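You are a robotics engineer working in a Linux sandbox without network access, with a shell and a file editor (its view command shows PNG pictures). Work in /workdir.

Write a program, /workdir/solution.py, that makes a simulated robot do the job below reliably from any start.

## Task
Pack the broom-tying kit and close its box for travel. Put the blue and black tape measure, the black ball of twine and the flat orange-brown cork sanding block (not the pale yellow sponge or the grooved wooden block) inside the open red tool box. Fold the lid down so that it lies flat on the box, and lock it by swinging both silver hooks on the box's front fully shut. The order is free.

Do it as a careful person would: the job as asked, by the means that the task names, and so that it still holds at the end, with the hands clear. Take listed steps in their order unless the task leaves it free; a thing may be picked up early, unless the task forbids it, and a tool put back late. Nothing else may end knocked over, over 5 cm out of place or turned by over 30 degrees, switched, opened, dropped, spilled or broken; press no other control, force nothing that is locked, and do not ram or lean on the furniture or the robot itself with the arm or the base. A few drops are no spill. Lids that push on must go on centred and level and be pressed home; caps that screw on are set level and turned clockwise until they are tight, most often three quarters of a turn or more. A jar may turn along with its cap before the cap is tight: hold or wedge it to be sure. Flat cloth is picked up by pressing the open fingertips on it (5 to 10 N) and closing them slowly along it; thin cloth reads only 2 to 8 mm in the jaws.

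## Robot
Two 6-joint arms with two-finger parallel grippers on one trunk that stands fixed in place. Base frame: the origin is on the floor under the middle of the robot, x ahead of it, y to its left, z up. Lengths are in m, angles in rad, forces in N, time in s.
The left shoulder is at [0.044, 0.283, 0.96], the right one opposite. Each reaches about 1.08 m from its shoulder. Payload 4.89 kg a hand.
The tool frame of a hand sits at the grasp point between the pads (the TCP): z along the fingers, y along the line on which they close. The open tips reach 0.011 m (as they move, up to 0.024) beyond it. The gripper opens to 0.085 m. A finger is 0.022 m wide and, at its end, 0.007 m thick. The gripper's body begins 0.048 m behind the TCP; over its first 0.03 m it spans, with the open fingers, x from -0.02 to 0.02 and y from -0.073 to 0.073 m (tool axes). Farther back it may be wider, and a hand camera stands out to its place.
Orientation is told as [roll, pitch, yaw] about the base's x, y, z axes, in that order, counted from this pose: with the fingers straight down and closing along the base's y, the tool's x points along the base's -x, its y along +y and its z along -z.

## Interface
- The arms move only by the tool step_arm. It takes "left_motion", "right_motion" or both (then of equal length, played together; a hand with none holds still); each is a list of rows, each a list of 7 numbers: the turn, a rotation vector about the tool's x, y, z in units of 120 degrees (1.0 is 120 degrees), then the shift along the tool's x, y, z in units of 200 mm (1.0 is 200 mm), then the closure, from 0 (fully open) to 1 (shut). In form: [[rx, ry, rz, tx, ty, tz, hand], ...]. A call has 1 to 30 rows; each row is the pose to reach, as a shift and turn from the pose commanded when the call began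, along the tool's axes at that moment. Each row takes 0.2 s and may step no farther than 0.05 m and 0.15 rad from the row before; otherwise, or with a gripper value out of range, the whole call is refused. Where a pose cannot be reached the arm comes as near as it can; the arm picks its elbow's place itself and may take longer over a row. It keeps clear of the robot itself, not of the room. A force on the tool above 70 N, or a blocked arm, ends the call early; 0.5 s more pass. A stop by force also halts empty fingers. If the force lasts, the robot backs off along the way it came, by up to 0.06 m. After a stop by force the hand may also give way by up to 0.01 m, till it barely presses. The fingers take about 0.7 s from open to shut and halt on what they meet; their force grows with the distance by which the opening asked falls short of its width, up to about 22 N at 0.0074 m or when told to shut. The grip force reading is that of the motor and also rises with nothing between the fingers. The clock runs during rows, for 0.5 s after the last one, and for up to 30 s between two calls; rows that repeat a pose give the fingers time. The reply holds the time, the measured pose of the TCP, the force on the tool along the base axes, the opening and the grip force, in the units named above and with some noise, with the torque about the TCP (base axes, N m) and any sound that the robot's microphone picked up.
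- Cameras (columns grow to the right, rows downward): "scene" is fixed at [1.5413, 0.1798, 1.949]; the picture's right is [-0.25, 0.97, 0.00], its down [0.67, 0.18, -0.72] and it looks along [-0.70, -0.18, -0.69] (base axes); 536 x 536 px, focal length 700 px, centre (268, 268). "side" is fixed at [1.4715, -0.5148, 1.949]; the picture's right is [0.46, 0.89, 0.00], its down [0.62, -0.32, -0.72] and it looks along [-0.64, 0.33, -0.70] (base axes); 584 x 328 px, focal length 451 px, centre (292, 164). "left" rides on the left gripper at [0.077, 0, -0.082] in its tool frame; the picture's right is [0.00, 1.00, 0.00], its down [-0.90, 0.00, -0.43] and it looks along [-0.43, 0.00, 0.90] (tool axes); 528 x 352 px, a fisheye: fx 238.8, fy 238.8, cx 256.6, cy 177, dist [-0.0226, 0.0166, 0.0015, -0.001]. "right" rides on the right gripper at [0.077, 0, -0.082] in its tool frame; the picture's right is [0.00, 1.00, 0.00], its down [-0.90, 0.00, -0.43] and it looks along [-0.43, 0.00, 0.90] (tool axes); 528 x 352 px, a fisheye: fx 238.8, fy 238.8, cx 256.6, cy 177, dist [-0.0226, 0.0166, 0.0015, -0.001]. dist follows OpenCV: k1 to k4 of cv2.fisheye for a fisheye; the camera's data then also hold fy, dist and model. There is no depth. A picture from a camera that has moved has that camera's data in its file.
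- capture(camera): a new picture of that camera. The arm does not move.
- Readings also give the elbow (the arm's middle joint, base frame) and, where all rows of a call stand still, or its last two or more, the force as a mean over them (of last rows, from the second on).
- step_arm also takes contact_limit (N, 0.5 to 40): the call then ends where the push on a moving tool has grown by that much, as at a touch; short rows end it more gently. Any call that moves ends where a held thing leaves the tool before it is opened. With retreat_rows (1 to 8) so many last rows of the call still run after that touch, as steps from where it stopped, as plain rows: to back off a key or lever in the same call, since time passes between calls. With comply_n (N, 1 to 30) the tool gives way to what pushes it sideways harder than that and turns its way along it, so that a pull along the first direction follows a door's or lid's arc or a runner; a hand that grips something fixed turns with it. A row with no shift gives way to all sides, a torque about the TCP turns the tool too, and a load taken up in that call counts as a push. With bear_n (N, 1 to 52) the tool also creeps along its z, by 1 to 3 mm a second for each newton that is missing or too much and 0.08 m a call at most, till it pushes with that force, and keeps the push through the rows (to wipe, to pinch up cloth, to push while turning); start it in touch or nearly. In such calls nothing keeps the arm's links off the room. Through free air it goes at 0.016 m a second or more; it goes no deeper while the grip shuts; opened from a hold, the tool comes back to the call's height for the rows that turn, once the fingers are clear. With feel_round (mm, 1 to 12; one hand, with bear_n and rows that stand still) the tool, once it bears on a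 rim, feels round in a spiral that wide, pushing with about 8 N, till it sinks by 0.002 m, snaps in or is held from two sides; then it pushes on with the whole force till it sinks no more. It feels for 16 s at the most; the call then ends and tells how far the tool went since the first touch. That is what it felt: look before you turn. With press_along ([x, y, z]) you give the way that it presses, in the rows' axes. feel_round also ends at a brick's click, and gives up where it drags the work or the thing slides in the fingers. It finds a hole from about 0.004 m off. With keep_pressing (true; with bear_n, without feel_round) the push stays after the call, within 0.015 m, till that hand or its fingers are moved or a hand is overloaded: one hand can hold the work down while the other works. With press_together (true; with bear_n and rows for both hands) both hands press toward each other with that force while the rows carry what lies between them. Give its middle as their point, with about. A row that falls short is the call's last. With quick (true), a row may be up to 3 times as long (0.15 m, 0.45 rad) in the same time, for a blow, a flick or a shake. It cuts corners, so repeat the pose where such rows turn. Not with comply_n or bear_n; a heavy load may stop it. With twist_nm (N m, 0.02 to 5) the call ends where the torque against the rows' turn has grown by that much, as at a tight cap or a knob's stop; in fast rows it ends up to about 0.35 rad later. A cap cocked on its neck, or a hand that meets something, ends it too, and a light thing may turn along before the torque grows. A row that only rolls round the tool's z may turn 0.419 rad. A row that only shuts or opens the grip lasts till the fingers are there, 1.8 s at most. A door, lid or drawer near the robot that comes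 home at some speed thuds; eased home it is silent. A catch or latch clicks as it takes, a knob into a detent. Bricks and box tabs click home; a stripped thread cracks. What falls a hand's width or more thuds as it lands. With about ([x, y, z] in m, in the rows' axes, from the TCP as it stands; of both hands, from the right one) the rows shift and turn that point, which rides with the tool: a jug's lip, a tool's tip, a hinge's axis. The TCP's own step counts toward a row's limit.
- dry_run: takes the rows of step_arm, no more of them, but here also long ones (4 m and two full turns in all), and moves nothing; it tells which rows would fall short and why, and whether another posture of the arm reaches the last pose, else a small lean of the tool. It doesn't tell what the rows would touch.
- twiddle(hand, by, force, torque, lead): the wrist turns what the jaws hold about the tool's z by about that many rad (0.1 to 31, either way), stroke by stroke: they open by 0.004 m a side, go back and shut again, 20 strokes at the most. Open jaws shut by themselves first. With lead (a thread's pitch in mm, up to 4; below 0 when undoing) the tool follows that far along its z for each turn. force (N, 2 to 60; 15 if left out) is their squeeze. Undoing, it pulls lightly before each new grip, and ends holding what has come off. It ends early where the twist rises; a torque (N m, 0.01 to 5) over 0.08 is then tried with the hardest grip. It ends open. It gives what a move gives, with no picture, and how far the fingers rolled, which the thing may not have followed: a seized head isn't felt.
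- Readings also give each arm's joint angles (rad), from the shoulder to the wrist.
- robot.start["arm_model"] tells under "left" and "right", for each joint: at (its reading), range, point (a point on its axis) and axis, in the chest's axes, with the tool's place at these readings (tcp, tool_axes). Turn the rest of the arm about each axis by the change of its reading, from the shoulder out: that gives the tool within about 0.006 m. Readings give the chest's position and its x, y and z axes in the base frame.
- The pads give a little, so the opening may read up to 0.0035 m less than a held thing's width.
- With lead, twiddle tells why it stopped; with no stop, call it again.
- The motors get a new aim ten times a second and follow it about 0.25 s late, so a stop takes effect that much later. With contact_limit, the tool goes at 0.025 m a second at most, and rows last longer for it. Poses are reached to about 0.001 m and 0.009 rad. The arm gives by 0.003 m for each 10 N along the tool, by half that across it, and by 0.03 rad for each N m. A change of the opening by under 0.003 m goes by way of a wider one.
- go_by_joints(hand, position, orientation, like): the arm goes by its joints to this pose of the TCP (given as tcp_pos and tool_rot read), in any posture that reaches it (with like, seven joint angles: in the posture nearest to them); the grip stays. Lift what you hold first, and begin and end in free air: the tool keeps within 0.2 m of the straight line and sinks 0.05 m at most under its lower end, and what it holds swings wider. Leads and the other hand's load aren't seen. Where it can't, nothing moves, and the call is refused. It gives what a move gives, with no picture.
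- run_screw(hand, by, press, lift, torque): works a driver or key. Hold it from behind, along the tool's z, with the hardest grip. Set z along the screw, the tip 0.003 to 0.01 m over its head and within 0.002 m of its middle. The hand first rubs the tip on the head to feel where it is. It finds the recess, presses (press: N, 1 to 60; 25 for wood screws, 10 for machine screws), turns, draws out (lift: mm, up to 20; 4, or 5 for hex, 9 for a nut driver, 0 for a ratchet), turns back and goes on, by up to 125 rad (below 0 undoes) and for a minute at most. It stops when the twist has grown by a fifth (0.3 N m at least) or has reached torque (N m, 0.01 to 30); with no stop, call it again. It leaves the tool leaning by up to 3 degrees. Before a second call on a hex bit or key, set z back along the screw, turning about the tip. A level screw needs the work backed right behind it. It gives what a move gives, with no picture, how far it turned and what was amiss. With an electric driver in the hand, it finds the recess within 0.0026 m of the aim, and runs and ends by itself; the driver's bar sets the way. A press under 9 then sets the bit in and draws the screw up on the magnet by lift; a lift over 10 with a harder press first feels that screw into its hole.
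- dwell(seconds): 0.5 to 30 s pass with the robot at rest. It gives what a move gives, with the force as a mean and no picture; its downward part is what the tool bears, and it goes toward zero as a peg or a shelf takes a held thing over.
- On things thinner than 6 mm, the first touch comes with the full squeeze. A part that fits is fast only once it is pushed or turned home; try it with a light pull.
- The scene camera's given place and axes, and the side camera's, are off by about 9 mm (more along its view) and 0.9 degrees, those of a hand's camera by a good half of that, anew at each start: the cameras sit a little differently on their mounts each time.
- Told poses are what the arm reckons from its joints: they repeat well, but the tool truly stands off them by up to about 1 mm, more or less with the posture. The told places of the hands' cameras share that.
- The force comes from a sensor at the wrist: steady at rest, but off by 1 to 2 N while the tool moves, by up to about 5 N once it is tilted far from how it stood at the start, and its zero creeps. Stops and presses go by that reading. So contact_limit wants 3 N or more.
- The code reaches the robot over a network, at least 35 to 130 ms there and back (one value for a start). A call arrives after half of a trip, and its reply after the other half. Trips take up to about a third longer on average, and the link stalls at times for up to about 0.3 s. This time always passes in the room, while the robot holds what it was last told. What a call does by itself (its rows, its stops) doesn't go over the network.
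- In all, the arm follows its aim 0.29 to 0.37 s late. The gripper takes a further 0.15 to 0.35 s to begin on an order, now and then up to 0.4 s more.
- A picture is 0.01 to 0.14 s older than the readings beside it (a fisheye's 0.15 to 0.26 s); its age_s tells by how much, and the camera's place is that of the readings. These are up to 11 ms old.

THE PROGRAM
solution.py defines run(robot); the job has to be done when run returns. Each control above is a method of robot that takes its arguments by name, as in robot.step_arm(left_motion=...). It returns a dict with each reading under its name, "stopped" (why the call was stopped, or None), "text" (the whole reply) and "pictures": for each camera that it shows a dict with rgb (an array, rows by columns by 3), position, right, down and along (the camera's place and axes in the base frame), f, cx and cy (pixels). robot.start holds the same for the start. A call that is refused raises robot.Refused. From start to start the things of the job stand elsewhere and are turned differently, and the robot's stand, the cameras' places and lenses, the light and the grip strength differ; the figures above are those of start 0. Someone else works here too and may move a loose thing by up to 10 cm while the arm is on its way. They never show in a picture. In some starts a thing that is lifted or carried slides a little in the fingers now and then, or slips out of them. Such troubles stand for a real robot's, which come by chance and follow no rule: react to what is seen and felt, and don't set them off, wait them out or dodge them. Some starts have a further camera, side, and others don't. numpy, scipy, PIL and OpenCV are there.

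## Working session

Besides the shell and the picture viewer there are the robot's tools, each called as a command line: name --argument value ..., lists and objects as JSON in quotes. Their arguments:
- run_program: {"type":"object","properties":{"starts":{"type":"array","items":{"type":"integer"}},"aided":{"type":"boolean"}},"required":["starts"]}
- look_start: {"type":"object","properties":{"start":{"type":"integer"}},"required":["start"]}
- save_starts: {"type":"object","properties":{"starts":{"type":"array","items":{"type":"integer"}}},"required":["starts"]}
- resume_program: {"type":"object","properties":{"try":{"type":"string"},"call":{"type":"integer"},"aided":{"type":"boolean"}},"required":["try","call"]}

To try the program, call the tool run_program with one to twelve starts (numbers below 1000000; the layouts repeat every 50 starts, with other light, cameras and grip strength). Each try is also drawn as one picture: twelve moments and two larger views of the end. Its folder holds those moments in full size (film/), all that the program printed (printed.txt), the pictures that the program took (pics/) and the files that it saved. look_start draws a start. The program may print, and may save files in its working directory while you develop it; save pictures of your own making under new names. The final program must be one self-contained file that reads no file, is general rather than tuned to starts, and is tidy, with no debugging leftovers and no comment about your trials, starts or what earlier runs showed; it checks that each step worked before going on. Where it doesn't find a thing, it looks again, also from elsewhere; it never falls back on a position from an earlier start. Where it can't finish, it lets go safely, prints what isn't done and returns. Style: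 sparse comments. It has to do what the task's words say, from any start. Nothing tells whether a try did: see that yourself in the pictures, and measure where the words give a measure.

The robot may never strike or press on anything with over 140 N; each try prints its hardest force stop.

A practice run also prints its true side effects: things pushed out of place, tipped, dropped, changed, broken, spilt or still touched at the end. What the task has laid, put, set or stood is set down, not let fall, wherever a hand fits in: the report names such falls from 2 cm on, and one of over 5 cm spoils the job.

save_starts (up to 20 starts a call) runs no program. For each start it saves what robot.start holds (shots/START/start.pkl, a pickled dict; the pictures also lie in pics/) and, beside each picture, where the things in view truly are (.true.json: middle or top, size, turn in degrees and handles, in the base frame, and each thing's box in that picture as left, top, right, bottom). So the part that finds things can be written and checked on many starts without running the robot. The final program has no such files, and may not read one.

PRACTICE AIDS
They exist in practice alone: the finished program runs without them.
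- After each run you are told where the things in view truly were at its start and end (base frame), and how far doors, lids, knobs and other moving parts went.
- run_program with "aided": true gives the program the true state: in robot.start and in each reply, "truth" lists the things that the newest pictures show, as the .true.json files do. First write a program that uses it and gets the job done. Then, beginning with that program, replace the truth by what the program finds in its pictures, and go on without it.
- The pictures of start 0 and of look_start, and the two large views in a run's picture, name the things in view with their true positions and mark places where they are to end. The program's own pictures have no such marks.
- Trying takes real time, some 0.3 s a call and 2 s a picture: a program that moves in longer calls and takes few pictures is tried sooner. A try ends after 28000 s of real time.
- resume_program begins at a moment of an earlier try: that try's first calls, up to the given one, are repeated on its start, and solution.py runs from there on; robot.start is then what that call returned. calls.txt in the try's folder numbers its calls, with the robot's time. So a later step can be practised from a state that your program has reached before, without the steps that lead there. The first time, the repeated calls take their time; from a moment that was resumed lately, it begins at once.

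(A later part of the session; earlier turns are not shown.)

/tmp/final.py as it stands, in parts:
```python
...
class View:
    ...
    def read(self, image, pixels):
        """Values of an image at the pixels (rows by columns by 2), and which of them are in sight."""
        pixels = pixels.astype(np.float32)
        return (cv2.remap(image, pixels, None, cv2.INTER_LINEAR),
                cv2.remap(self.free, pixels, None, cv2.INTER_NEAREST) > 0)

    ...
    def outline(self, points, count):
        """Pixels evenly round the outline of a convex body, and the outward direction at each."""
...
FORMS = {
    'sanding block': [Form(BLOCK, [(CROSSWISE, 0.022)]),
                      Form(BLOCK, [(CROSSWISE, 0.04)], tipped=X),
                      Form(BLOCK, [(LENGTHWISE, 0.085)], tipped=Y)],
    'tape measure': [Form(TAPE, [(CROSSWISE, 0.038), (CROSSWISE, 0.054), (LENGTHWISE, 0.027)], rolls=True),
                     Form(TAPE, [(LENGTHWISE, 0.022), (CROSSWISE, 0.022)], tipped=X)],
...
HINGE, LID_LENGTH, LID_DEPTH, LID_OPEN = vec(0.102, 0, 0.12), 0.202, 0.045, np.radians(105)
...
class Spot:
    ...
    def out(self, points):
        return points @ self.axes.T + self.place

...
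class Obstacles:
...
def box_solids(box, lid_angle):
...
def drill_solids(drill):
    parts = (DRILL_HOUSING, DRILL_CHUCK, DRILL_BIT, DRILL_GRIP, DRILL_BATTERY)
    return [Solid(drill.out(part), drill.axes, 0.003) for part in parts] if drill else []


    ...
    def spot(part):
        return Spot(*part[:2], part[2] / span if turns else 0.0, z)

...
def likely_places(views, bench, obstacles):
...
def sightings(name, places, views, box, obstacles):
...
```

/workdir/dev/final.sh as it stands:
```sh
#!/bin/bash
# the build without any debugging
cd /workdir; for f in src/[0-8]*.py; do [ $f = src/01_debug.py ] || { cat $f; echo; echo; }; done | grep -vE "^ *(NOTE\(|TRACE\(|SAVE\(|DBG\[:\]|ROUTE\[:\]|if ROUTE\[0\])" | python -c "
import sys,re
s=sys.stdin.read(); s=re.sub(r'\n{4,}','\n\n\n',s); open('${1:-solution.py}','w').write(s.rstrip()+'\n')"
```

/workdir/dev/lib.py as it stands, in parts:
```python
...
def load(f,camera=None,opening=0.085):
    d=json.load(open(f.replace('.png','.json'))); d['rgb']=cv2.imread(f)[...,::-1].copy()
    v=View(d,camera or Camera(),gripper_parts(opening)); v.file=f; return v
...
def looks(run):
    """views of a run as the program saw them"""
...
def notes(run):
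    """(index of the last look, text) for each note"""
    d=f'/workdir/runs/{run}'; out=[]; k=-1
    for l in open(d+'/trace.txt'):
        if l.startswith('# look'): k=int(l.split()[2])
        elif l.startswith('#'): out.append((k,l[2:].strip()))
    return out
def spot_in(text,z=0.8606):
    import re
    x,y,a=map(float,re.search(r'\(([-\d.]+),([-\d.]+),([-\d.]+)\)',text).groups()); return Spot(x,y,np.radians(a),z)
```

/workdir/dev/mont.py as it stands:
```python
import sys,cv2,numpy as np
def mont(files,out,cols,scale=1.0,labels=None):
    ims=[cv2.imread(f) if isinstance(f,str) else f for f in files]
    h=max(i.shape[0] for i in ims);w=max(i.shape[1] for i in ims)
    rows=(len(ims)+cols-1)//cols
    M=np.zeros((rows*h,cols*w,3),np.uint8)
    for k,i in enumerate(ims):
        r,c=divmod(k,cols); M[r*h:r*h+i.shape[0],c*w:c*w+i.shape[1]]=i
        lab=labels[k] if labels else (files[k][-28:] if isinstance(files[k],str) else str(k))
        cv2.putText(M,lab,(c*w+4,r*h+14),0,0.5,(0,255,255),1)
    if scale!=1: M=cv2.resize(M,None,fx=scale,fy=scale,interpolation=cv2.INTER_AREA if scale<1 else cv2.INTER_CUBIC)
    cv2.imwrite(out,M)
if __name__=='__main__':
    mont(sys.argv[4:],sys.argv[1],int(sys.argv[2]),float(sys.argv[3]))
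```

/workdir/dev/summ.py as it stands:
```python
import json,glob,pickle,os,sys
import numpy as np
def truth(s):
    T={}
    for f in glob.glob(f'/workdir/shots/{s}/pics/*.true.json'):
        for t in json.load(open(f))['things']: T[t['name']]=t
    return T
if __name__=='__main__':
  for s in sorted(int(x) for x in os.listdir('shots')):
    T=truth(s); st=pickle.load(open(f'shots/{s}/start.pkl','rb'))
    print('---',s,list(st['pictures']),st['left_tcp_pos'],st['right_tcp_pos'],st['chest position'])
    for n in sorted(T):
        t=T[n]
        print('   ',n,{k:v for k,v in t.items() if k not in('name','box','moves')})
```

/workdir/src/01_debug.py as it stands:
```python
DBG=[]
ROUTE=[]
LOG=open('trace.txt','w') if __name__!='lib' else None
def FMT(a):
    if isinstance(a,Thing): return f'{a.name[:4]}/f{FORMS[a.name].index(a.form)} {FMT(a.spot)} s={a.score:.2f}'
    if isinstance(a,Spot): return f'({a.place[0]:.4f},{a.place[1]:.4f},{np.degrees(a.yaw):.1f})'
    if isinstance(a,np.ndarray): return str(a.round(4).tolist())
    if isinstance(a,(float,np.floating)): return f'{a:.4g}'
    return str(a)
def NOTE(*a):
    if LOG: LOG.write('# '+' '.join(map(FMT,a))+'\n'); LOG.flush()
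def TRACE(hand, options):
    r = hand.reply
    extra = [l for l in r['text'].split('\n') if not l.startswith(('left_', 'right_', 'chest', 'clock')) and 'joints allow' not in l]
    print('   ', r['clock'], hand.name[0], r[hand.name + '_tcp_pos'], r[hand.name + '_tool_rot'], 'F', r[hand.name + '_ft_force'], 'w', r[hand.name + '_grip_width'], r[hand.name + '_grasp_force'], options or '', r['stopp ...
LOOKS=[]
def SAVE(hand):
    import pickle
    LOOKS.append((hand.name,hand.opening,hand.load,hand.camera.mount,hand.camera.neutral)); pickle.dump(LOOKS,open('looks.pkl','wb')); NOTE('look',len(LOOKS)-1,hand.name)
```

```bash
cd /workdir; dev/final.sh /tmp/final3.py; sed -n 1075,1600p /tmp/final3.py
```

```text
    'right': [(0.42, -0.1, 1.15, 0.2, 0), (0.74, -0.1, 1.21, 0, -1.5), (0.76, -0.25, 1.19, -0.2, 0),
              (0.6, -0.6, 1.17, 0, 0.8), (0.42, -0.45, 1.15, 0.2, 0)]}
BOX_VIEWPOINTS = [(-0.03, 0.08, 0.35, 0, 0.9), (-0.03, -0.08, 0.35, 0, -0.9), (-0.2, 0, 0.28, -0.4, 0)]
PARKED = {'left': (0.42, 0.58, 1.27, 0, -0.3), 'right': (0.42, -0.6, 1.27, 0, 0.3)}
ROOM_NEEDED = {'sanding block': 0.14, 'tape measure': 0.1, 'ball of twine': 0.12}
HOOK_NAMES = 'right hook', 'left hook'


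class Setback(Exception):
    """A step didn't work out, and the scene has to be looked at again."""


class NoRoom(Setback):
    """There is no way to grip a thing, or no place for it in the box."""


def viewpoint(x, y, z, pitch, yaw):
    return vec(x, y, z), tool_axes(0, pitch, yaw)


def likeness(a, b):
    """1 for two poses that put the fingers in the same places, 2 if they also hold the hand alike."""
    if np.linalg.norm(a[0] - b[0]) > 0.012 or abs(a[1][:, 1] @ b[1][:, 1]) < 0.98:
        return 0
    return 1 + (np.linalg.norm(turn_between(a[1], b[1])) < 0.3)


def lid_pose(box, degrees, side, depth=0.019, gap=0.0):
    """The open fingers astride the lid's front wall: one pushes it from behind (side 1) or bears its rim (side -1)."""
    lean = np.radians(np.interp(degrees, (5, 50, 62, 105), (55, 40, 38, 27)))
    axes = spin(Y, -lean) @ tool_axes(0, 0, np.pi / 2)
    edge = swung_lid(vec(-LID_LENGTH, 0, LID_DEPTH * (side > 0)), np.radians(degrees))
    across = side * (MAX_OPENING / 2 - gap) * vec(np.cos(lean), 0, np.sin(lean))
    return box.out(edge + (depth - 0.011) * axes[:, 2] - across), box.axes @ axes


def hook_pose(box, pivot, slope, degrees, back=0.0):
    """The shut fingers behind the tab of a hook that stands at that angle."""
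    tip = pivot + spin(X, np.radians(degrees)) @ vec(-0.01, -0.019, 0.05)
    axes = spin(X, np.radians(min(degrees, 45))) @ tool_axes(0, slope - np.pi / 2, 0)
    return box.out(tip - (0.024 + back) * axes[:, 2]), box.axes @ axes


class Job:
    def __init__(self, robot):
        self.hands = self.right, self.left = Hand(robot, 'right'), Hand(robot, 'left')
        self.setbacks, self.chance = [], np.random.default_rng(0)
        self.bench = self.box = self.drill = None
        self.lid_angle, self.spare_room = LID_OPEN, 0.0
        self.things, self.expected, self.unconfirmed, self.shunned = {}, {}, [], []
        self.handled, self.packed, self.locked = set(), set(), set()

    # ------------------------------------------------------------ getting about

    def fixtures(self):
        return box_solids(self.box, self.lid_angle) + drill_solids(self.drill) if self.box else []

    def solids(self, without=None):
        return self.fixtures() + [thing.solid for name, thing in self.things.items() if name != without]

    def other(self, hand):
        return self.left if hand is self.right else self.right

    def travel(self, hand, pose):
        obstacles = Obstacles(self.solids() + arm_solids(self.other(hand)))
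        goal, body = hand.chain.inverse(pose), body_of(hand.opening, hand.load)
        floor = self.bench + 0.06 if self.box else 1.07
        route = None if goal is None else find_route(hand, goal, body, obstacles, floor)
        if route is None:
            raise Setback(f'no free way for the {hand.name} hand')
        if not hand.move(route + [pose], step=0.045 if hand.load is None else 0.03, turn=0.14):
            raise Setback(f'the {hand.name} hand was stopped on its way')

    def park(self, hand):
        pose = viewpoint(*PARKED[hand.name])
        if np.linalg.norm(hand.pose[0] - pose[0]) > 0.02:
            self.travel(hand, pose)

    def can_follow(self, hand, way):
        joints, obstacles = hand.chain.follow(way), Obstacles(self.solids())
        return joints and all(arm_clearance(obstacles, hand, q) > 0.01
                              and hand.chain.links(q)[1][:, 2].min() > self.bench + 0.08 for q in joints)

    # ------------------------------------------------------------ looking

    def pictures(self, hand, poses):
        self.park(self.other(hand))
        if hand.opening < 0.08:
            hand.set_opening(MAX_OPENING)
        views = []
        for pose in poses:
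            inward = unit((hand.chain.points[0] - pose[0]) * (1, 1, 0))
            nearer = (shifted(pose, step * inward) for step in np.arange(0, 0.2, 0.02))
            pose = next((near for near in nearer if hand.chain.inverse(near) is not None), pose)
            try:
                self.travel(hand, pose)
            except Setback as setback:
                print('Missed a viewpoint:', setback)
            views.append(hand.look())
        return views

    def survey(self):
        views, score = [], 0.0
        for viewpoints, scatter in ((VIEWPOINTS, 0), (FURTHER_VIEWPOINTS, vec(0.04, 0.04, 0, 0.08, 0.25))):
            for hand in (self.left, self.right):
                points = [point + scatter * self.chance.uniform(-1, 1, 5) for point in viewpoints[hand.name]]
                views += self.pictures(hand, [viewpoint(*point) for point in points])
            if self.bench is None:
                height, agreeing = calibrate(views, [hand.camera for hand in self.hands])
                if agreeing < 100:
                    continue
                self.bench = height
            box, score, lid_angle = max(((*find_box(views, self.bench, angle), angle) for angle in (LID_OPEN, 0)),
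                                        key=lambda found: found[1])
            if score < 0.15:
                continue
            self.box, self.lid_angle, self.drill = box, lid_angle, find_drill(views, self.bench) or self.drill
            if lid_angle == 0 or self.find_things(views + (self.look_at_box() if self.handled else [])):
                return
        if score < 0.15:
            raise Setback('the tool box was not found')

    def belied(self, thing):
        return any(other.name == thing.name and np.linalg.norm(other.centre - thing.centre) < 0.006
                   for other in self.unconfirmed)

    def credence(self, thing):
        score = thing.score - thing.form.tipped * (0.04 if thing.name in self.handled else 0.12)
        if thing.name in self.expected and not self.belied(thing):
            score += 0.15 - 0.25 * ramp(np.linalg.norm(thing.centre - self.expected[thing.name]), 0.12, 0.6)
        return score

    def find_things(self, views):
        """A thing that was set down in the box counts as packed unless it is clearly seen elsewhere."""
        obstacles = Obstacles(self.fixtures())
        for name, places in likely_places(views, self.bench, obstacles).items():
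            found = sorted(sightings(name, places, views, self.box, obstacles),
                           key=lambda thing: 0.15 * self.belied(thing) - self.credence(thing))
            leaves = found and name in self.packed and not inside(self.box, found[0].centre)
            if found and self.credence(found[0]) > (0.58 if leaves else 0.44):
                self.note(found[0])
            elif name not in self.packed:
                self.things.pop(name, None)
        return all(name in self.things and self.things[name].score > 0.5 for name in self.unpacked())

    def note(self, thing):
        self.things[thing.name], self.expected[thing.name] = thing, thing.centre
        (self.packed.add if inside(self.box, thing.centre) else self.packed.discard)(thing.name)

    def check_box(self, views, lid_angles):
        stages = (5, 0.008), (1.5, 0.002)
        box, score, lid_angle = max(((*fit(views, box_bodies(angle), self.box, stages, pull=200), angle)
                                     for angle in lid_angles), key=lambda found: found[1])
        if score < (0.12 if len(views) > 1 else 0.07) or np.linalg.norm(box.place - self.box.place) > 0.015:
            raise Setback('the box is not where it was')
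        return box, lid_angle

    def look_at_box(self):
        poses = [viewpoint(*point) for point in BOX_VIEWPOINTS]
        views = self.pictures(self.left, [(self.box.out(place), self.box.axes @ axes) for place, axes in poses])
        self.box, self.lid_angle = self.check_box(views, (LID_OPEN, 0))
        return views

    def close_up(self, hand, thing, share=0.55):
        return clear_views([hand.look()], Obstacles(self.solids(thing.name)), thing.spot.place, share)

    def gone(self, thing, views, least_score):
        """Whether the pictures belie the thing's place. A place that is found again after that is believed."""
        if not views or self.belied(thing):
            return False
        seen = fit_thing(thing.name, thing.form, views, thing.spot)
        if seen.score > least_score and np.linalg.norm(seen.centre - thing.centre) < 0.017:
            return False
        self.unconfirmed.append(thing)
        return True

    # ------------------------------------------------------------ packing

    def pick_cost(self, name, solids):
        return plan_pick(self.hands, self.things[name], Obstacles(solids), lambda *_: 0)[0]

    def next_thing(self, names):
        """The thing that the others hinder least; of equals, the one that is hardest to get at."""
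        def hindrance(name):
            among, alone = (min(self.pick_cost(name, solids), 20) for solids in (self.solids(name), self.fixtures()))
            return among - 1.2 * alone + 50 * (among == 20)
        return min(names, key=hindrance) if len(names) > 1 else names[0]

    def unpacked(self):
        return [name for name in FORMS if name not in self.packed]

    def packed_from_left(self):
        return sorted(self.packed, key=lambda name: -self.things[name].centre[1])

    def best_place(self, hand, grasp):
        name = grasp.thing.name
        done = self.packed_from_left()
        done = done[:done.index(name)] if name in done else done
        keep_free = sum(ROOM_NEEDED[other] + self.spare_room for other in FORMS if other not in done + [name])
        return plan_place(hand, grasp, self.box, Obstacles(self.solids(name)), keep_free, self.shunned)

    def plan(self, name, hands):
        costs = {}

        def further_cost(hand, grasp):
            kind = hand.name, round(grasp.width, 2), grasp.tilt
            if kind not in costs:
                costs[kind] = self.best_place(hand, grasp)[0]
            return costs[kind] + 1.5 * sum(likeness(grasp.pose, pose) for pose in self.shunned)

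        _, hand, grasp = plan_pick(hands, self.things[name], Obstacles(self.solids(name)), further_cost)
        if grasp is None:
            raise NoRoom(f'no room for the {name}')
        return hand, grasp

    def hover(self, name):
        """Brings a hand over the thing, until a picture from there agrees with the plan."""
        hands = self.hands
        for _ in range(4):
            hand, grasp = self.plan(name, hands)
            hands = hand, self.other(hand)
            self.park(self.other(hand))
            hand.set_opening(grasp.opening)
            try:
                self.travel(hand, grasp.way_out[-1])
            except Setback:
                self.shunned.append(grasp.pose)
                raise
            thing = grasp.thing
            views = self.close_up(hand, thing)
            if self.gone(thing, views, 0.38):
                raise Setback(f'the {name} is not where it was')
            seen = fit_thing(name, thing.form, thing.views + views, thing.spot) if views else thing
            if apart(seen, thing) < 0.004:
                break
            self.note(seen)
        return hand, grasp

    def grip(self, hand, grasp):
        thing, trouble = grasp.thing, None
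        hand.move(grasp.way_out[-2::-1], step=0.005, contact_limit=5)
        if self.gone(thing, self.close_up(hand, thing, 0.25), 0.22):
            trouble = f'the {thing.name} is not where it was'
        elif np.linalg.norm(hand.pose[0] - grasp.pose[0]) > 0.006:
            self.shunned.append(grasp.pose)
            trouble = f'the fingers met something on their way to the {thing.name}'
        else:
            self.handled.add(thing.name)
            hand.set_opening(grasp.width - SQUEEZE)
            if not self.holds(hand, grasp) or hand.opening > grasp.width + 0.006:
                self.shunned.append(grasp.pose)
                hand.set_opening(grasp.opening)
                trouble = f'the fingers did not close on the {thing.name}'
        if trouble:
            self.withdraw(hand, grasp.way_out)
            raise Setback(trouble)
        hand.load = grasp.load
        self.packed.discard(thing.name)
        del self.things[thing.name]

    def withdraw(self, hand, way_out):
        nearest = int(np.argmin([np.linalg.norm(place - hand.pose[0]) for place, _ in way_out]))
        hand.move(way_out[nearest + 1:] or way_out[-1:], step=0.015)

    def holds(self, hand, grasp):
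        return hand.opening > grasp.width - SQUEEZE + 0.004 and 'left the tool' not in (hand.reply['stopped'] or '')

    def check_hold(self, hand, grasp, way_out):
        if not self.holds(hand, grasp):
            hand.load = None
            self.expected[grasp.thing.name] = vec(*hand.pose[0][:2], grasp.thing.centre[2])
            places = [place for place, _ in interpolate(way_out[0], way_out, 0.01, 1)]
            if np.linalg.norm(places - hand.pose[0], axis=1).min() < 0.02:
                self.withdraw(hand, way_out)
            else:
                self.rise(hand)
            raise Setback(f'the {grasp.thing.name} slipped out of the fingers')

    def rise(self, hand):
        pose, body, obstacles = hand.pose, body_of(hand.opening), Obstacles(self.solids())
        while lowest(body, pose) < self.bench + 0.12 and obstacles.clearance(body, shifted(pose, 0.01 * Z)) > 0.012:
            pose = shifted(pose, 0.01 * Z)
        hand.move([pose], step=0.02)

    def lower(self, hand, pose):
        """Lowers the load toward the pose till it rests. Returns how far above the pose that is."""
        opening = hand.opening
        if hand.move([shifted(pose, 0.018 * Z)], step=0.005, contact_limit=5):
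            hand.move([shifted(pose, -0.012 * Z)], step=0.0012, contact_limit=3.5)
        if hand.pose[0][2] > pose[0][2] + 0.005 and hand.opening > opening - 0.004:
            hand.move([shifted(pose, -0.012 * Z)], step=0.0012, contact_limit=6)
        return hand.pose[0][2] - pose[0][2]

    def release(self, hand, way_out):
        hand.set_opening(hand.opening + RELEASE + 0.002)
        hand.load = None
        self.withdraw(hand, way_out)

    def put_in(self, hand, grasp, pose, carry):
        way_out = [pose, shifted(pose, OVER_RIM / 2), shifted(pose, OVER_RIM)]
        try:
            if not hand.move(carry or grasp.way_out[1:], step=0.04, turn=0.14):
                raise Setback(f'the {hand.name} hand was stopped on its way')
            if not carry:
                self.travel(hand, way_out[-1])
        finally:
            self.check_hold(hand, grasp, grasp.way_out)
        self.check_box([hand.look()], [LID_OPEN])
        gap = self.lower(hand, pose)
        self.check_hold(hand, grasp, way_out)
        if gap > 0.048:
            hand.move(way_out[-1:], step=0.015)
            self.check_hold(hand, grasp, way_out)
            raise Setback('something is in the way in the box')
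        self.release(hand, way_out)
        points = grasp.load @ pose[1].T + pose[0]
        spot = Spot(*(points.min(0) + points.max(0))[:2] / 2, grasp.turn + yaw_of(pose[1]), self.bench + BOX_FLOOR)
        thing = Thing(grasp.thing.name, grasp.thing.form, spot)
        views = self.close_up(hand, thing)
        seen = fit_thing(thing.name, thing.form, views, spot) if views else thing
        self.note(seen if seen.score > 0.35 else thing)

    def put_back(self, hand, grasp):
        try:
            self.travel(hand, grasp.way_out[-1])
            hand.move(grasp.way_out[-2::-1], step=0.003, contact_limit=5)
        finally:
            self.check_hold(hand, grasp, grasp.way_out)
        self.release(hand, grasp.way_out)
        self.note(grasp.thing)

    def let_go(self):
        for hand in self.hands:
            if hand.load is not None:
                start = hand.pose
                depth = lowest(spheres_of(hand.load), start) - self.bench
                self.lower(hand, shifted(start, -depth * Z))
                self.release(hand, [start])

    def stow(self, name):
        hand, grasp = self.hover(name)
        pose = self.best_place(hand, grasp)[1]
        if pose is None:
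            raise NoRoom(f'no room for the {name}')
        carry = plan_carry(hand, grasp, shifted(pose, OVER_RIM), self.box, Obstacles(self.solids(name)))
        self.grip(hand, grasp)
        try:
            self.put_in(hand, grasp, pose, carry)
        finally:
            if hand.load is not None:
                self.shunned.append(pose)
                self.put_back(hand, grasp)

    def drag(self, thing):
        """Draws a thing that is hemmed in toward the open, with the shut fingertips on its top."""
        drags = drag_choices(thing, Obstacles(self.solids(thing.name)))
        for way, hand in ((way, hand) for way in drags for hand in self.hands):
            if self.can_follow(hand, way):
                self.park(self.other(hand))
                hand.set_opening(0)
                self.travel(hand, way[0])
                hand.move([shifted(way[1], -0.006 * Z)], step=0.003, contact_limit=4)
                if np.linalg.norm(hand.pose[0] - way[1][0]) < 0.012:
                    self.handled.add(thing.name)
                    hand.move([shifted(hand.pose, way[2][0] - way[1][0])], step=0.004, bear_n=6)
                hand.move(way[-1:], step=0.015)
                return

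    def make_room(self, name):
        if self.pick_cost(name, self.solids(name)) == np.inf:
            self.drag(self.things[name])
        else:
            self.spare_room += 0.015
            for other in self.packed_from_left():
                self.stow(other)

    def pack(self):
        while self.unpacked():
            names = [name for name in self.unpacked() if name in self.things]
            if not names:
                raise Setback('not found: ' + ', '.join(self.unpacked()))
            name = self.next_thing(names)
            try:
                self.stow(name)
            except NoRoom:
                self.make_room(name)
                raise
        self.find_things(self.look_at_box())
        if self.unpacked():
            raise Setback('outside the box: ' + ', '.join(self.unpacked()))

    # ------------------------------------------------------------ closing

    def close_lid(self):
        pose = functools.partial(lid_pose, self.box)
        ready, astride = pose(105, 1, -0.04, 0.01), pose(105, 1, gap=0.01)
        push, bear = [pose(a, 1) for a in range(105, 61, -3)], [pose(a, -1) for a in range(48, 7, -3)]
        hand = next((hand for hand in (self.left, self.right) if self.can_follow(hand, [ready] + bear[::4])), None)
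        if hand is None:
            raise Setback('the lid is out of reach')
        self.park(self.other(hand))
        hand.set_opening(MAX_OPENING)
        self.travel(hand, ready)
        if hand.move([astride], step=0.005, contact_limit=5) and hand.move(push) and hand.move(bear):
            hand.move([pose(5, -1, 0.012), pose(3.6, -1, 0.007)], step=0.003)
            hand.move([pose(0.5, -1, 0), pose(-1, -1, -0.004)], step=0.001)
            self.lid_angle = 0
        hand.back_off(0.05)

    def shut_hook(self, pivot):
        """Pushes a hook round to its stop. Returns whether it felt the stop, and a picture of the box's front."""
        for hand, slope in itertools.product(self.hands, np.radians((45, 35, 55))):
            pose = functools.partial(hook_pose, self.box, pivot, slope)
            approach, retreat = [pose(45, 0.12), pose(78, 0.05)], [pose(8), pose(8, 0.07)]
            if self.can_follow(hand, approach + [pose(a) for a in (78, 45, 15, -9)] + retreat):
                break
        else:
            raise Setback('a hook is out of reach')
        self.park(self.other(hand))
        hand.set_opening(0)
        self.travel(hand, approach[0])
        if not (hand.move(approach[1:], step=0.025) and hand.move([pose(78)], step=0.005, contact_limit=5)):
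            hand.back_off(0.07)
            raise Setback('the fingers met something on their way to a hook')
        if hand.move([pose(a) for a in range(75, 11, -3)], contact_limit=6):
            hand.move([pose(a) for a in range(11, -10, -1)], contact_limit=4)
        reached = min(range(-9, 79), key=lambda a: np.linalg.norm(pose(a)[0] - hand.pose[0]))
        hand.move([pose(reached + 8), pose(reached + 8, 0.04), retreat[-1]], step=0.015)
        hand.set_opening(MAX_OPENING)
        return reached < 10, hand.look()

    def lock(self):
        self.look_at_box()
        if self.lid_angle:
            raise Setback('the lid is not down')
        for name, pivot in zip(HOOK_NAMES, HOOK_PIVOTS):
            if name not in self.locked:
                felt, view = self.shut_hook(pivot)
                angle = hook_angle(view, self.check_box([view], [0])[0], pivot)
                if not felt or angle is None or angle > np.radians(5):
                    raise Setback(f'the {name} is not fully shut')
                self.locked.add(name)

    # ------------------------------------------------------------ all of it

    def undone(self):
        return ([f'the {name} is not in the box' for name in self.unpacked()]
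                + ['the lid is not down'] * bool(self.lid_angle)
                + [f'the {name} is not shut' for name in HOOK_NAMES if name not in self.locked])

    def attempt(self):
        self.let_go()
        self.survey()
        if self.lid_angle:
            self.pack()
            self.close_lid()
        elif self.unpacked():
            raise Setback('the lid is down too early')
        self.lock()

    def guarded(self, step, *arguments):
        try:
            step(*arguments)
        except Exception as trouble:
            self.setbacks.append(f'{type(trouble).__name__}: {trouble}')
            print(self.setbacks[-1])

    def patient(self):
        return len(self.setbacks) < 15 and all(self.setbacks.count(setback) < 5 for setback in self.setbacks)

    def work(self):
        while self.undone() and self.patient():
            self.guarded(self.attempt)
        self.guarded(self.let_go)
        for hand in self.hands:
            self.guarded(self.park, hand)
        print('Not done: ' + '; '.join(self.undone()) if self.undone() else 'Done: packed, closed and locked.')


def run(robot):
    Job(robot).work()
```

```bash
cd /workdir; ls runs/021_start66 runs/021_start66/pics | head -60; cat runs/021_start66/printed.txt | head -30
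```

```text
runs/021_start66:
calls.txt
film
film.png
looks.pkl
pics
printed.txt
solution.py
trace.txt

runs/021_start66/pics:
000_left.json
000_left.png
000_right.json
000_right.png
000_scene.json
000_scene.png
000_side.json
000_side.png
005_left.json
005_left.png
008_left.json
008_left.png
010_left.json
010_left.png
013_left.json
013_left.png
015_left.json
015_left.png
021_right.json
021_right.png
024_right.json
024_right.png
028_right.json
028_right.png
031_right.json
031_right.png
033_right.json
033_right.png
037_right.json
037_right.png
041_right.json
041_right.png
046_right.json
046_right.png
054_right.json
054_right.png
059_right.json
059_right.png
062_right.json
062_right.png
065_right.json
065_right.png
073_right.json
073_right.png
078_right.json
078_right.png
081_right.json
081_right.png
087_left.json
Setback: the ball of twine is not where it was
Done: packed, closed and locked.
```

View /workdir/runs/021_start66/film.png

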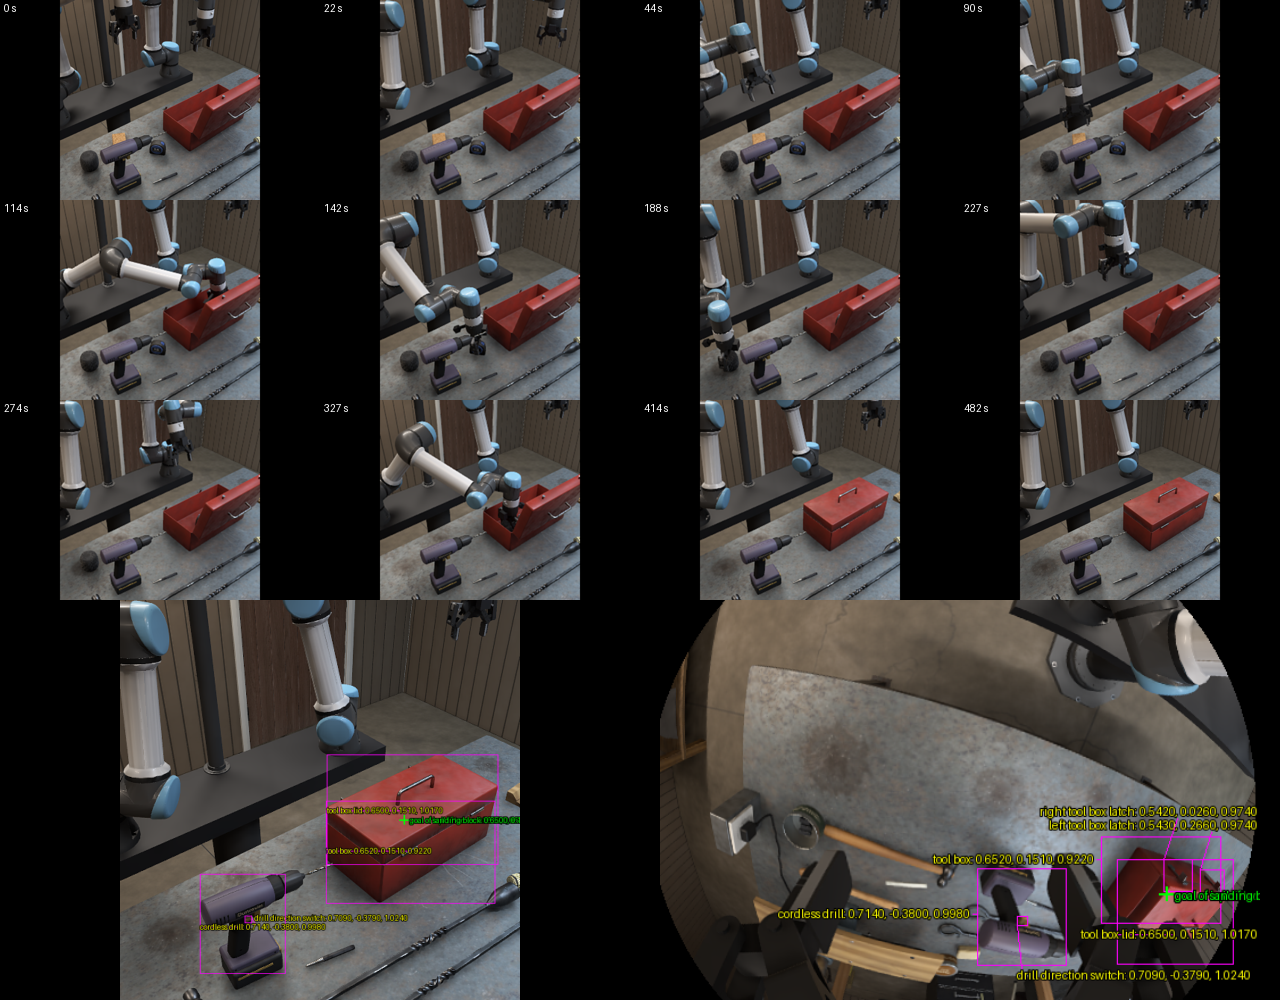

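```bash
cd /workdir; cat > dev/t30.py <<'E'
import json, glob, numpy as np, cv2, sys
from PIL import Image
ims=[]
for run,pt in (('runs/021_start66',(0.832,0.707,0.9)),('runs/021_start74',(0.832,0.705,0.9))):
    row=[]
    for f in sorted(glob.glob(run+'/pics/*_left.json'))[1:6]:
        c=json.load(open(f)); im=np.array(Image.open(f[:-4]+'png').convert('RGB'))
        ax=np.array([c[k] for k in ('right','down','along')]).T
        l=(np.array(pt)-c['position'])@ax
        r=np.hypot(*l[:2]); a=np.arctan2(r,l[2]); k=c['dist']; d=a*(1+k[0]*a**2+k[1]*a**4+k[2]*a**6+k[3]*a**8)
        p=l[:2]*d/r*c['f']+(c['cx'],c['cy'])
        cv2.circle(im,(int(p[0]),int(p[1])),25,(0,255,0),1)
        row.append(im)
    ims.append(np.hstack(row[2:]))
Image.fromarray(np.vstack(ims)).save('view/t30.png')
E
python dev/t30.py
```

```text
(no output)
```

View /workdir/view/t30.png

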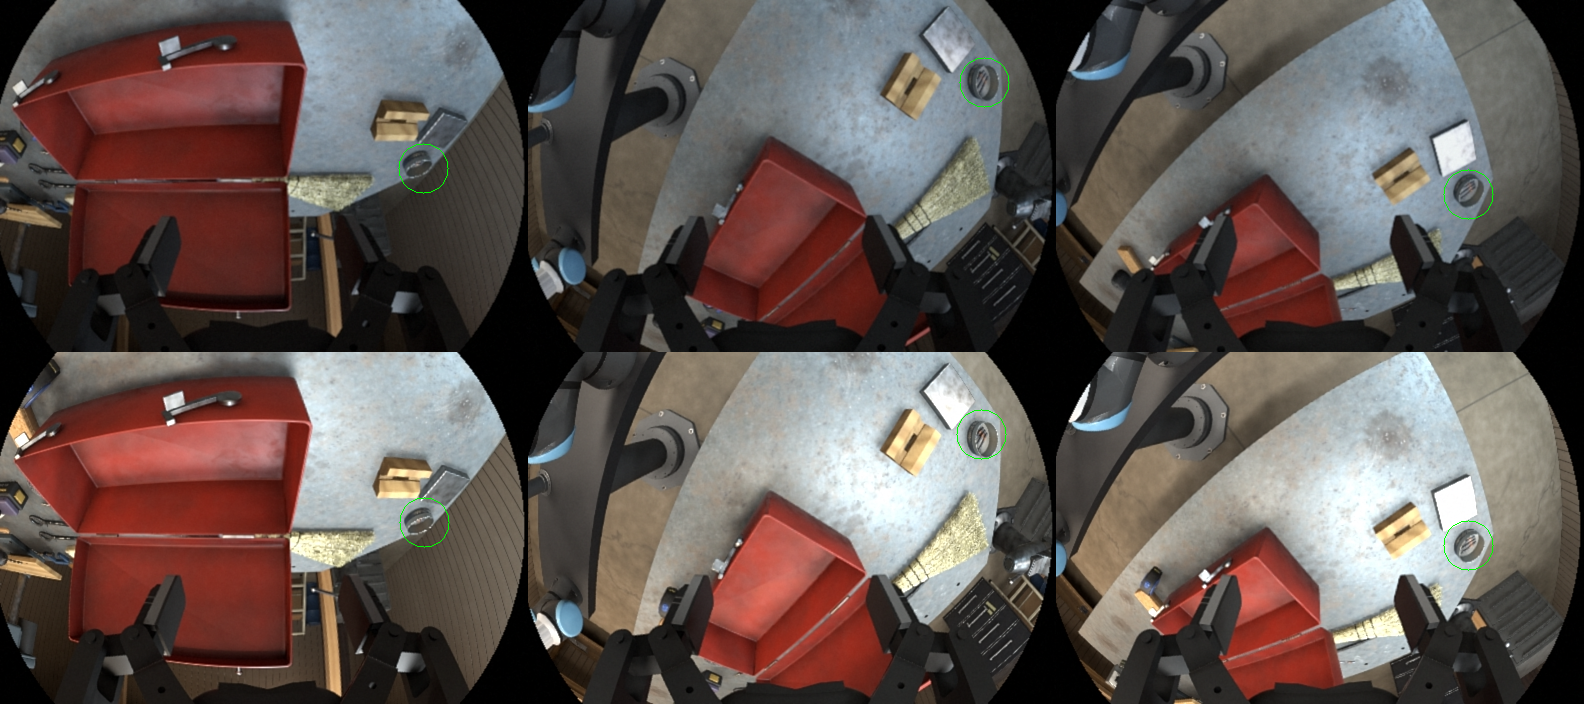

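```bash
cd /workdir; cat dev/lib.py; cat src/01_debug.py; for f in dev/t27.py dev/t28.py dev/t29.py; do echo "== $f"; cat $f; done; ls -d runs/*/looks.pkl | wc -l; nproc; grep -n "found" src/*.py | grep NOTE
```

```text
import glob,json,os,sys,pickle,time
import numpy as np,cv2
sys.path.insert(0,'/workdir/dev')
from mont import mont
from summ import truth
for _f in sorted(glob.glob('/workdir/src/[0-8]*.py')): exec(compile(open(_f).read(),_f,'exec'))
def load(f,camera=None,opening=0.085):
    d=json.load(open(f.replace('.png','.json'))); d['rgb']=cv2.imread(f)[...,::-1].copy()
    v=View(d,camera or Camera(),gripper_parts(opening)); v.file=f; return v
def loadrun(run):
    M={h:Camera() for h in('left','right')}
    return {h:[load(f,M[h]) for f in sorted(glob.glob(f'/workdir/runs/{run}/pics/*_{h}.png'))] for h in M},M
def bgr(v): return np.clip(v.rgb[...,::-1],0,255).astype(np.uint8).copy()
def wire(im,v,pts,col=(0,255,0),k=1,off=(0,0)):
    # pts: 8 corners from corners()
    for a in range(8):
        for b in (1,2,4):
            if a&b: continue
            line(im,v,pts[a],pts[a|b],col,k,off)
def line(im,v,a,b,col=(0,255,0),k=1,off=(0,0)):
    p=(v.project(np.linspace(a,b,12))-off+0.5)*k-0.5
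    cv2.polylines(im,[np.round(p*8).astype(np.int32)],False,col,1,cv2.LINE_AA,3)
def crop(v,c,w,h,k,gain=1):
    p=np.round(v.project(np.array(c,float))).astype(int)-(w//2,h//2)
    im=cv2.warpAffine(np.clip(bgr(v)*float(gain),0,255).astype(np.uint8),np.array([[1,0,-p[0]],[0,1,-p[1]]],float),(w,h))
    return cv2.resize(im,None,fx=k,fy=k,interpolation=cv2.INTER_CUBIC),p
DRILL={0:(0.814,-0.38),1:(0.814,-0.38),5:(0.814,-0.43),14:(0.814,-0.33),19:(0.714,-0.38),22:(0.714,-0.38),26:(0.714,-0.38),29:(0.714,-0.329),32:(0.714,-0.38),38:(0.764,-0.43)}
def calrun(s,run='004'):
    V,M=loadrun(f'{run}_start{s}'); f=f'/workdir/dev/cal/{run}_{s}.pkl'
    if not os.path.exists(f):
        t=time.time(); h,n=calibrate(V['left'][1:6]+V['right'][1:6],[M['left'],M['right']])
        print('cal',s,round(h,4),n,round(time.time()-t,1),M['left'].neutral.round(2),M['right'].neutral.round(2))
        pickle.dump((h,{k:(M[k].mount,M[k].neutral) for k in M}),open(f,'wb'))
    h,d=pickle.load(open(f,'rb'))
    for k in V:
        M[k].mount,M[k].neutral=d[k]
        for v in V[k]: v.update()
    return h,V
S4=[0,1,5,14,19,22,26,29,32,38]
def draw(im,v,pts,col=(0,255,0),k=1,off=(0,0)):
    p,n=v.outline(pts,80); p=(p-off+0.5)*k-0.5
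    for q in p: cv2.circle(im,tuple(np.round(q*8).astype(int)),4,col,-1,cv2.LINE_AA,3)
def looks(run):
    """views of a run as the program saw them"""
    d=f'/workdir/runs/{run}' if os.path.exists(f'/workdir/runs/{run}') else glob.glob(f'/workdir/runs/{run}*')[0]
    L=pickle.load(open(d+'/looks.pkl','rb')); fs=[f for f in sorted(glob.glob(d+'/pics/*.png'),key=lambda f:int(os.path.basename(f).split('_')[0])) if not os.path.basename(f).startswith('000_')]
    C={h:Camera() for h in('left','right')}
    for n,o,l,m,t in L: C[n].mount,C[n].neutral=m,t
    class Lazy:
        def __init__(s): s.c={}; s.L=L; s.fs=fs
        def __len__(s): return len(L)
        def __getitem__(s,i):
            if isinstance(i,slice): return [s[k] for k in range(*i.indices(len(L)))]
            i%=len(L)
            if i not in s.c:
                n,o,l,_,_=L[i]; f=fs[i]; assert f.endswith(n+'.png'),(f,n)
                p=json.load(open(f.replace('.png','.json'))); p['rgb']=cv2.imread(f)[...,::-1].copy()
                s.c[i]=View(p,C[n],gripper_parts(o)+([] if l is None else [l])); s.c[i].file=f
            return s.c[i]
    return Lazy()
def notes(run):
    """(index of the last look, text) for each note"""
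    d=f'/workdir/runs/{run}'; out=[]; k=-1
    for l in open(d+'/trace.txt'):
        if l.startswith('# look'): k=int(l.split()[2])
        elif l.startswith('#'): out.append((k,l[2:].strip()))
    return out
def spot_in(text,z=0.8606):
    import re
    x,y,a=map(float,re.search(r'\(([-\d.]+),([-\d.]+),([-\d.]+)\)',text).groups()); return Spot(x,y,np.radians(a),z)
DBG=[]
ROUTE=[]
LOG=open('trace.txt','w') if __name__!='lib' else None
def FMT(a):
    if isinstance(a,Thing): return f'{a.name[:4]}/f{FORMS[a.name].index(a.form)} {FMT(a.spot)} s={a.score:.2f}'
    if isinstance(a,Spot): return f'({a.place[0]:.4f},{a.place[1]:.4f},{np.degrees(a.yaw):.1f})'
    if isinstance(a,np.ndarray): return str(a.round(4).tolist())
    if isinstance(a,(float,np.floating)): return f'{a:.4g}'
    return str(a)
def NOTE(*a):
    if LOG: LOG.write('# '+' '.join(map(FMT,a))+'\n'); LOG.flush()
def TRACE(hand, options):
    r = hand.reply
    extra = [l for l in r['text'].split('\n') if not l.startswith(('left_', 'right_', 'chest', 'clock')) and 'joints allow' not in l]
    print('   ', r['clock'], hand.name[0], r[hand.name + '_tcp_pos'], r[hand.name + '_tool_rot'], 'F', r[hand.name + '_ft_force'], 'w', r[hand.name + '_grip_width'], r[hand.name + '_grasp_force'], options or '', r['stopped'] or '', ' | '.join(extra), file=LOG, flush=True)
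LOOKS=[]
def SAVE(hand):
    import pickle
    LOOKS.append((hand.name,hand.opening,hand.load,hand.camera.mount,hand.camera.neutral)); pickle.dump(LOOKS,open('looks.pkl','wb')); NOTE('look',len(LOOKS)-1,hand.name)
== dev/t27.py
from lib import *
import re
data=[]
for d in sorted(glob.glob('/workdir/runs/0*')):
    run=os.path.basename(d)
    if not os.path.exists(d+'/looks.pkl') or run[:3] in('015','016','017'): continue
    try:
        V=looks(run); N=notes(run)
        box=spot_in([t for k,t in N if t.startswith('box (')][0],0.86); drill=spot_in([t for k,t in N if t.startswith('drill')][0],0.86)
        T={}
        for n in ('sand','tape','ball'):
            T[n]=spot_in([t for k,t in N if t.startswith('found '+n) and float(re.search(r's=([-\d.]+)',t)[1])>0.5][0]).place
        O=Obstacles(box_solids(box,LID_OPEN)+drill_solids(drill))
        grid=plane_grid(*WORK_AREA,0.86+0.025,0.005)
        layers,free=from_above(V[:10],grid,O),O.distances(grid)>0.008
        data.append((run,T,free,[(t.astype(np.float16),s) for t,s in layers]))
    except Exception as e: print(run,repr(e)[:60])
pickle.dump(data,open('/tmp/cand.pkl','wb')); print(len(data))
== dev/t28.py
from lib import *
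grid=plane_grid(*WORK_AREA,0.885,0.005)
disc=lambda r:cv2.getStructuringElement(cv2.MORPH_ELLIPSE,(2*r+1,)*2)
def soft(tone): return eval(sys.argv[1])
def opened(d,r): return cv2.morphologyEx(blur(d,1),cv2.MORPH_OPEN,disc(r))
dog=lambda d:blur(d,3)-blur(d,12)
band=lambda d,r=5:blur(opened(d,r)-opened(d,11),3)
S={'a':lambda d,s:band(s)}
for f in('/tmp/cand.pkl','/tmp/cand2.pkl'):
  data=pickle.load(open(f,'rb'))
  R={k:[] for k in S};E={k:[] for k in S}
  for run,T,free,L in data:
    L=[(t.astype(np.float32),s) for t,s in L]; D=consensus(L,darkness),consensus(L,soft)
    for k,f in S.items():
        P=peaks(f(*D)*free,grid,7,0.04,40); d=np.linalg.norm(P[:,:2]-T.get(k,T['ball'])[:2],axis=1)
        i=np.nonzero(d<0.025)[0]; R[k].append(i[0] if len(i) else 99); E[k].append(d.min())
  for k in S: print(k,np.bincount(np.minimum(R[k],12)),'err',np.percentile(E[k],[50,90,100]).round(3),[(data[i][0][9:],int(r)) for i,r in enumerate(R[k]) if r>=4][:8])
  print()
== dev/t29.py
from t18 import *
import t18, lib
_pc=plan_carry
def pc(hand,grasp,goal,box,obstacles):
    r=_pc(hand,grasp,goal,box,obstacles)
    if r is None:
        print(grasp.thing.name,hand.name,'tilt',np.degrees(grasp.tilt).round(),'yaw',np.degrees([yaw_of(grasp.pose[1]),yaw_of(goal[1])]).round(),grasp.pose[0].round(3),goal[0].round(3))
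        load = np.vstack([grasp.load, grasp.load - SAG * Z @ grasp.pose[1]]); body=body_of(grasp.width,load)
        start=grasp.way_out[-1]
        first, last = hand.chain.inverse(start, hand.joints), hand.chain.inverse(goal)
        print('q',first.round(2),last.round(2))
        swing = np.diff(np.unwrap([yaw_of(hand.chain.forward(q)[0][1]) for q in np.linspace(first, last, 9)])).sum()
        for bow in (0,0.05,-0.05,0.11,-0.11):
          o=[]
          for turning in ((0, 0.15), (0.15, 0.35), (0, 0.7), (0.7, 1)):
            way=paced(low_way(body, start, goal, swing, bow, turning, box, obstacles), 0.035, 0.135)
            far=max(np.linalg.norm(p[0]-WRIST_BEHIND*p[1][:,2]-hand.chain.points[0]) for p in way)
            J=hand.chain.follow([start]+way)
            o.append(f'far{far:.3f} z{max(p[0][2] for p in way):.2f} '+('noIK' if not J else f'arm{min(arm_clearance(obstacles,hand,q) for q in J):.3f} cl{min(obstacles.clearance(body, pose) for pose in interpolate(start, way, 0.012, 0.1)):.3f}'))
          print(bow,' | '.join(o))
    return r
lib.plan_carry=pc
for s in map(int,sys.argv[1:]):
    L=layout(s%50)
    if s>=50: jiggle(s,*L)
    hands,box,drill,things=L
    j=Job(R(hands[0].robot.start)); j.box,j.drill,j.bench,j.things=box,drill,0.86,things
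    print('==',s); j.pack()
74
2
src/70_job.py:153:            NOTE('found', *found[:1], '| next', *[t for t in found if np.linalg.norm(t.centre - found[0].centre) > 0.04][:1])
```

```bash
cd /workdir; export OMP_NUM_THREADS=1 OPENBLAS_NUM_THREADS=1; cat > dev/t31.py <<'E'
from lib import *
import re
part=int(sys.argv[1]); out=[]
runs=[os.path.basename(d) for d in sorted(glob.glob('/workdir/runs/0*')) if os.path.exists(d+'/looks.pkl') and os.path.basename(d)[:3] not in('015','016','017')]
for run in runs[part::2]:
    try:
        V=looks(run); N=notes(run)
        bench=0.8606
        box=spot_in([t for k,t in N if t.startswith('box (')][0],bench); drill=spot_in([t for k,t in N if t.startswith('drill')][0],bench)
        T={}
        for n in ('sand','tape','ball'):
            T[n]=spot_in([t for k,t in N if t.startswith('found '+n) and float(re.search(r's=([-\d.]+)',t)[1])>0.5][0]).place
        O=Obstacles(box_solids(box,LID_OPEN)+drill_solids(drill))
        views=V[:10]
        for name,places in likely_places(views,bench,O).items():
            if name!='ball of twine': continue
            for th in sightings(name,places,views,box,O):
                if th.score<0.25: continue
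                tones=[];sd=[]
                for view in th.views:
                    pixels,_=view.outline(th.points,48)
                    tone,seen=view.read(view.tone,np.linspace(pixels.mean(0),pixels,14)[2:-1])
                    tones.append(tone[seen])
                out.append(dict(run=run,name=name,form=FORMS[name].index(th.form),place=th.spot.place,yaw=th.spot.yaw,score=th.score,true=np.linalg.norm(th.spot.place[:2]-T[name[:4]][:2])<0.02,tones=tones,n=len(th.views),views=[views.index(next(v for v in views if v.rgb is w.rgb)) for w in th.views]))
    except Exception as e: print(run,repr(e)[:90])
pickle.dump(out,open(f'/tmp/ball{part}.pkl','wb')); print(len(out))
E
cd dev; (time python t31.py 0) & python t31.py 1; wait
```

```text
163
143
real	1m47.267s
user	1m36.984s
sys	0m6.981s
```

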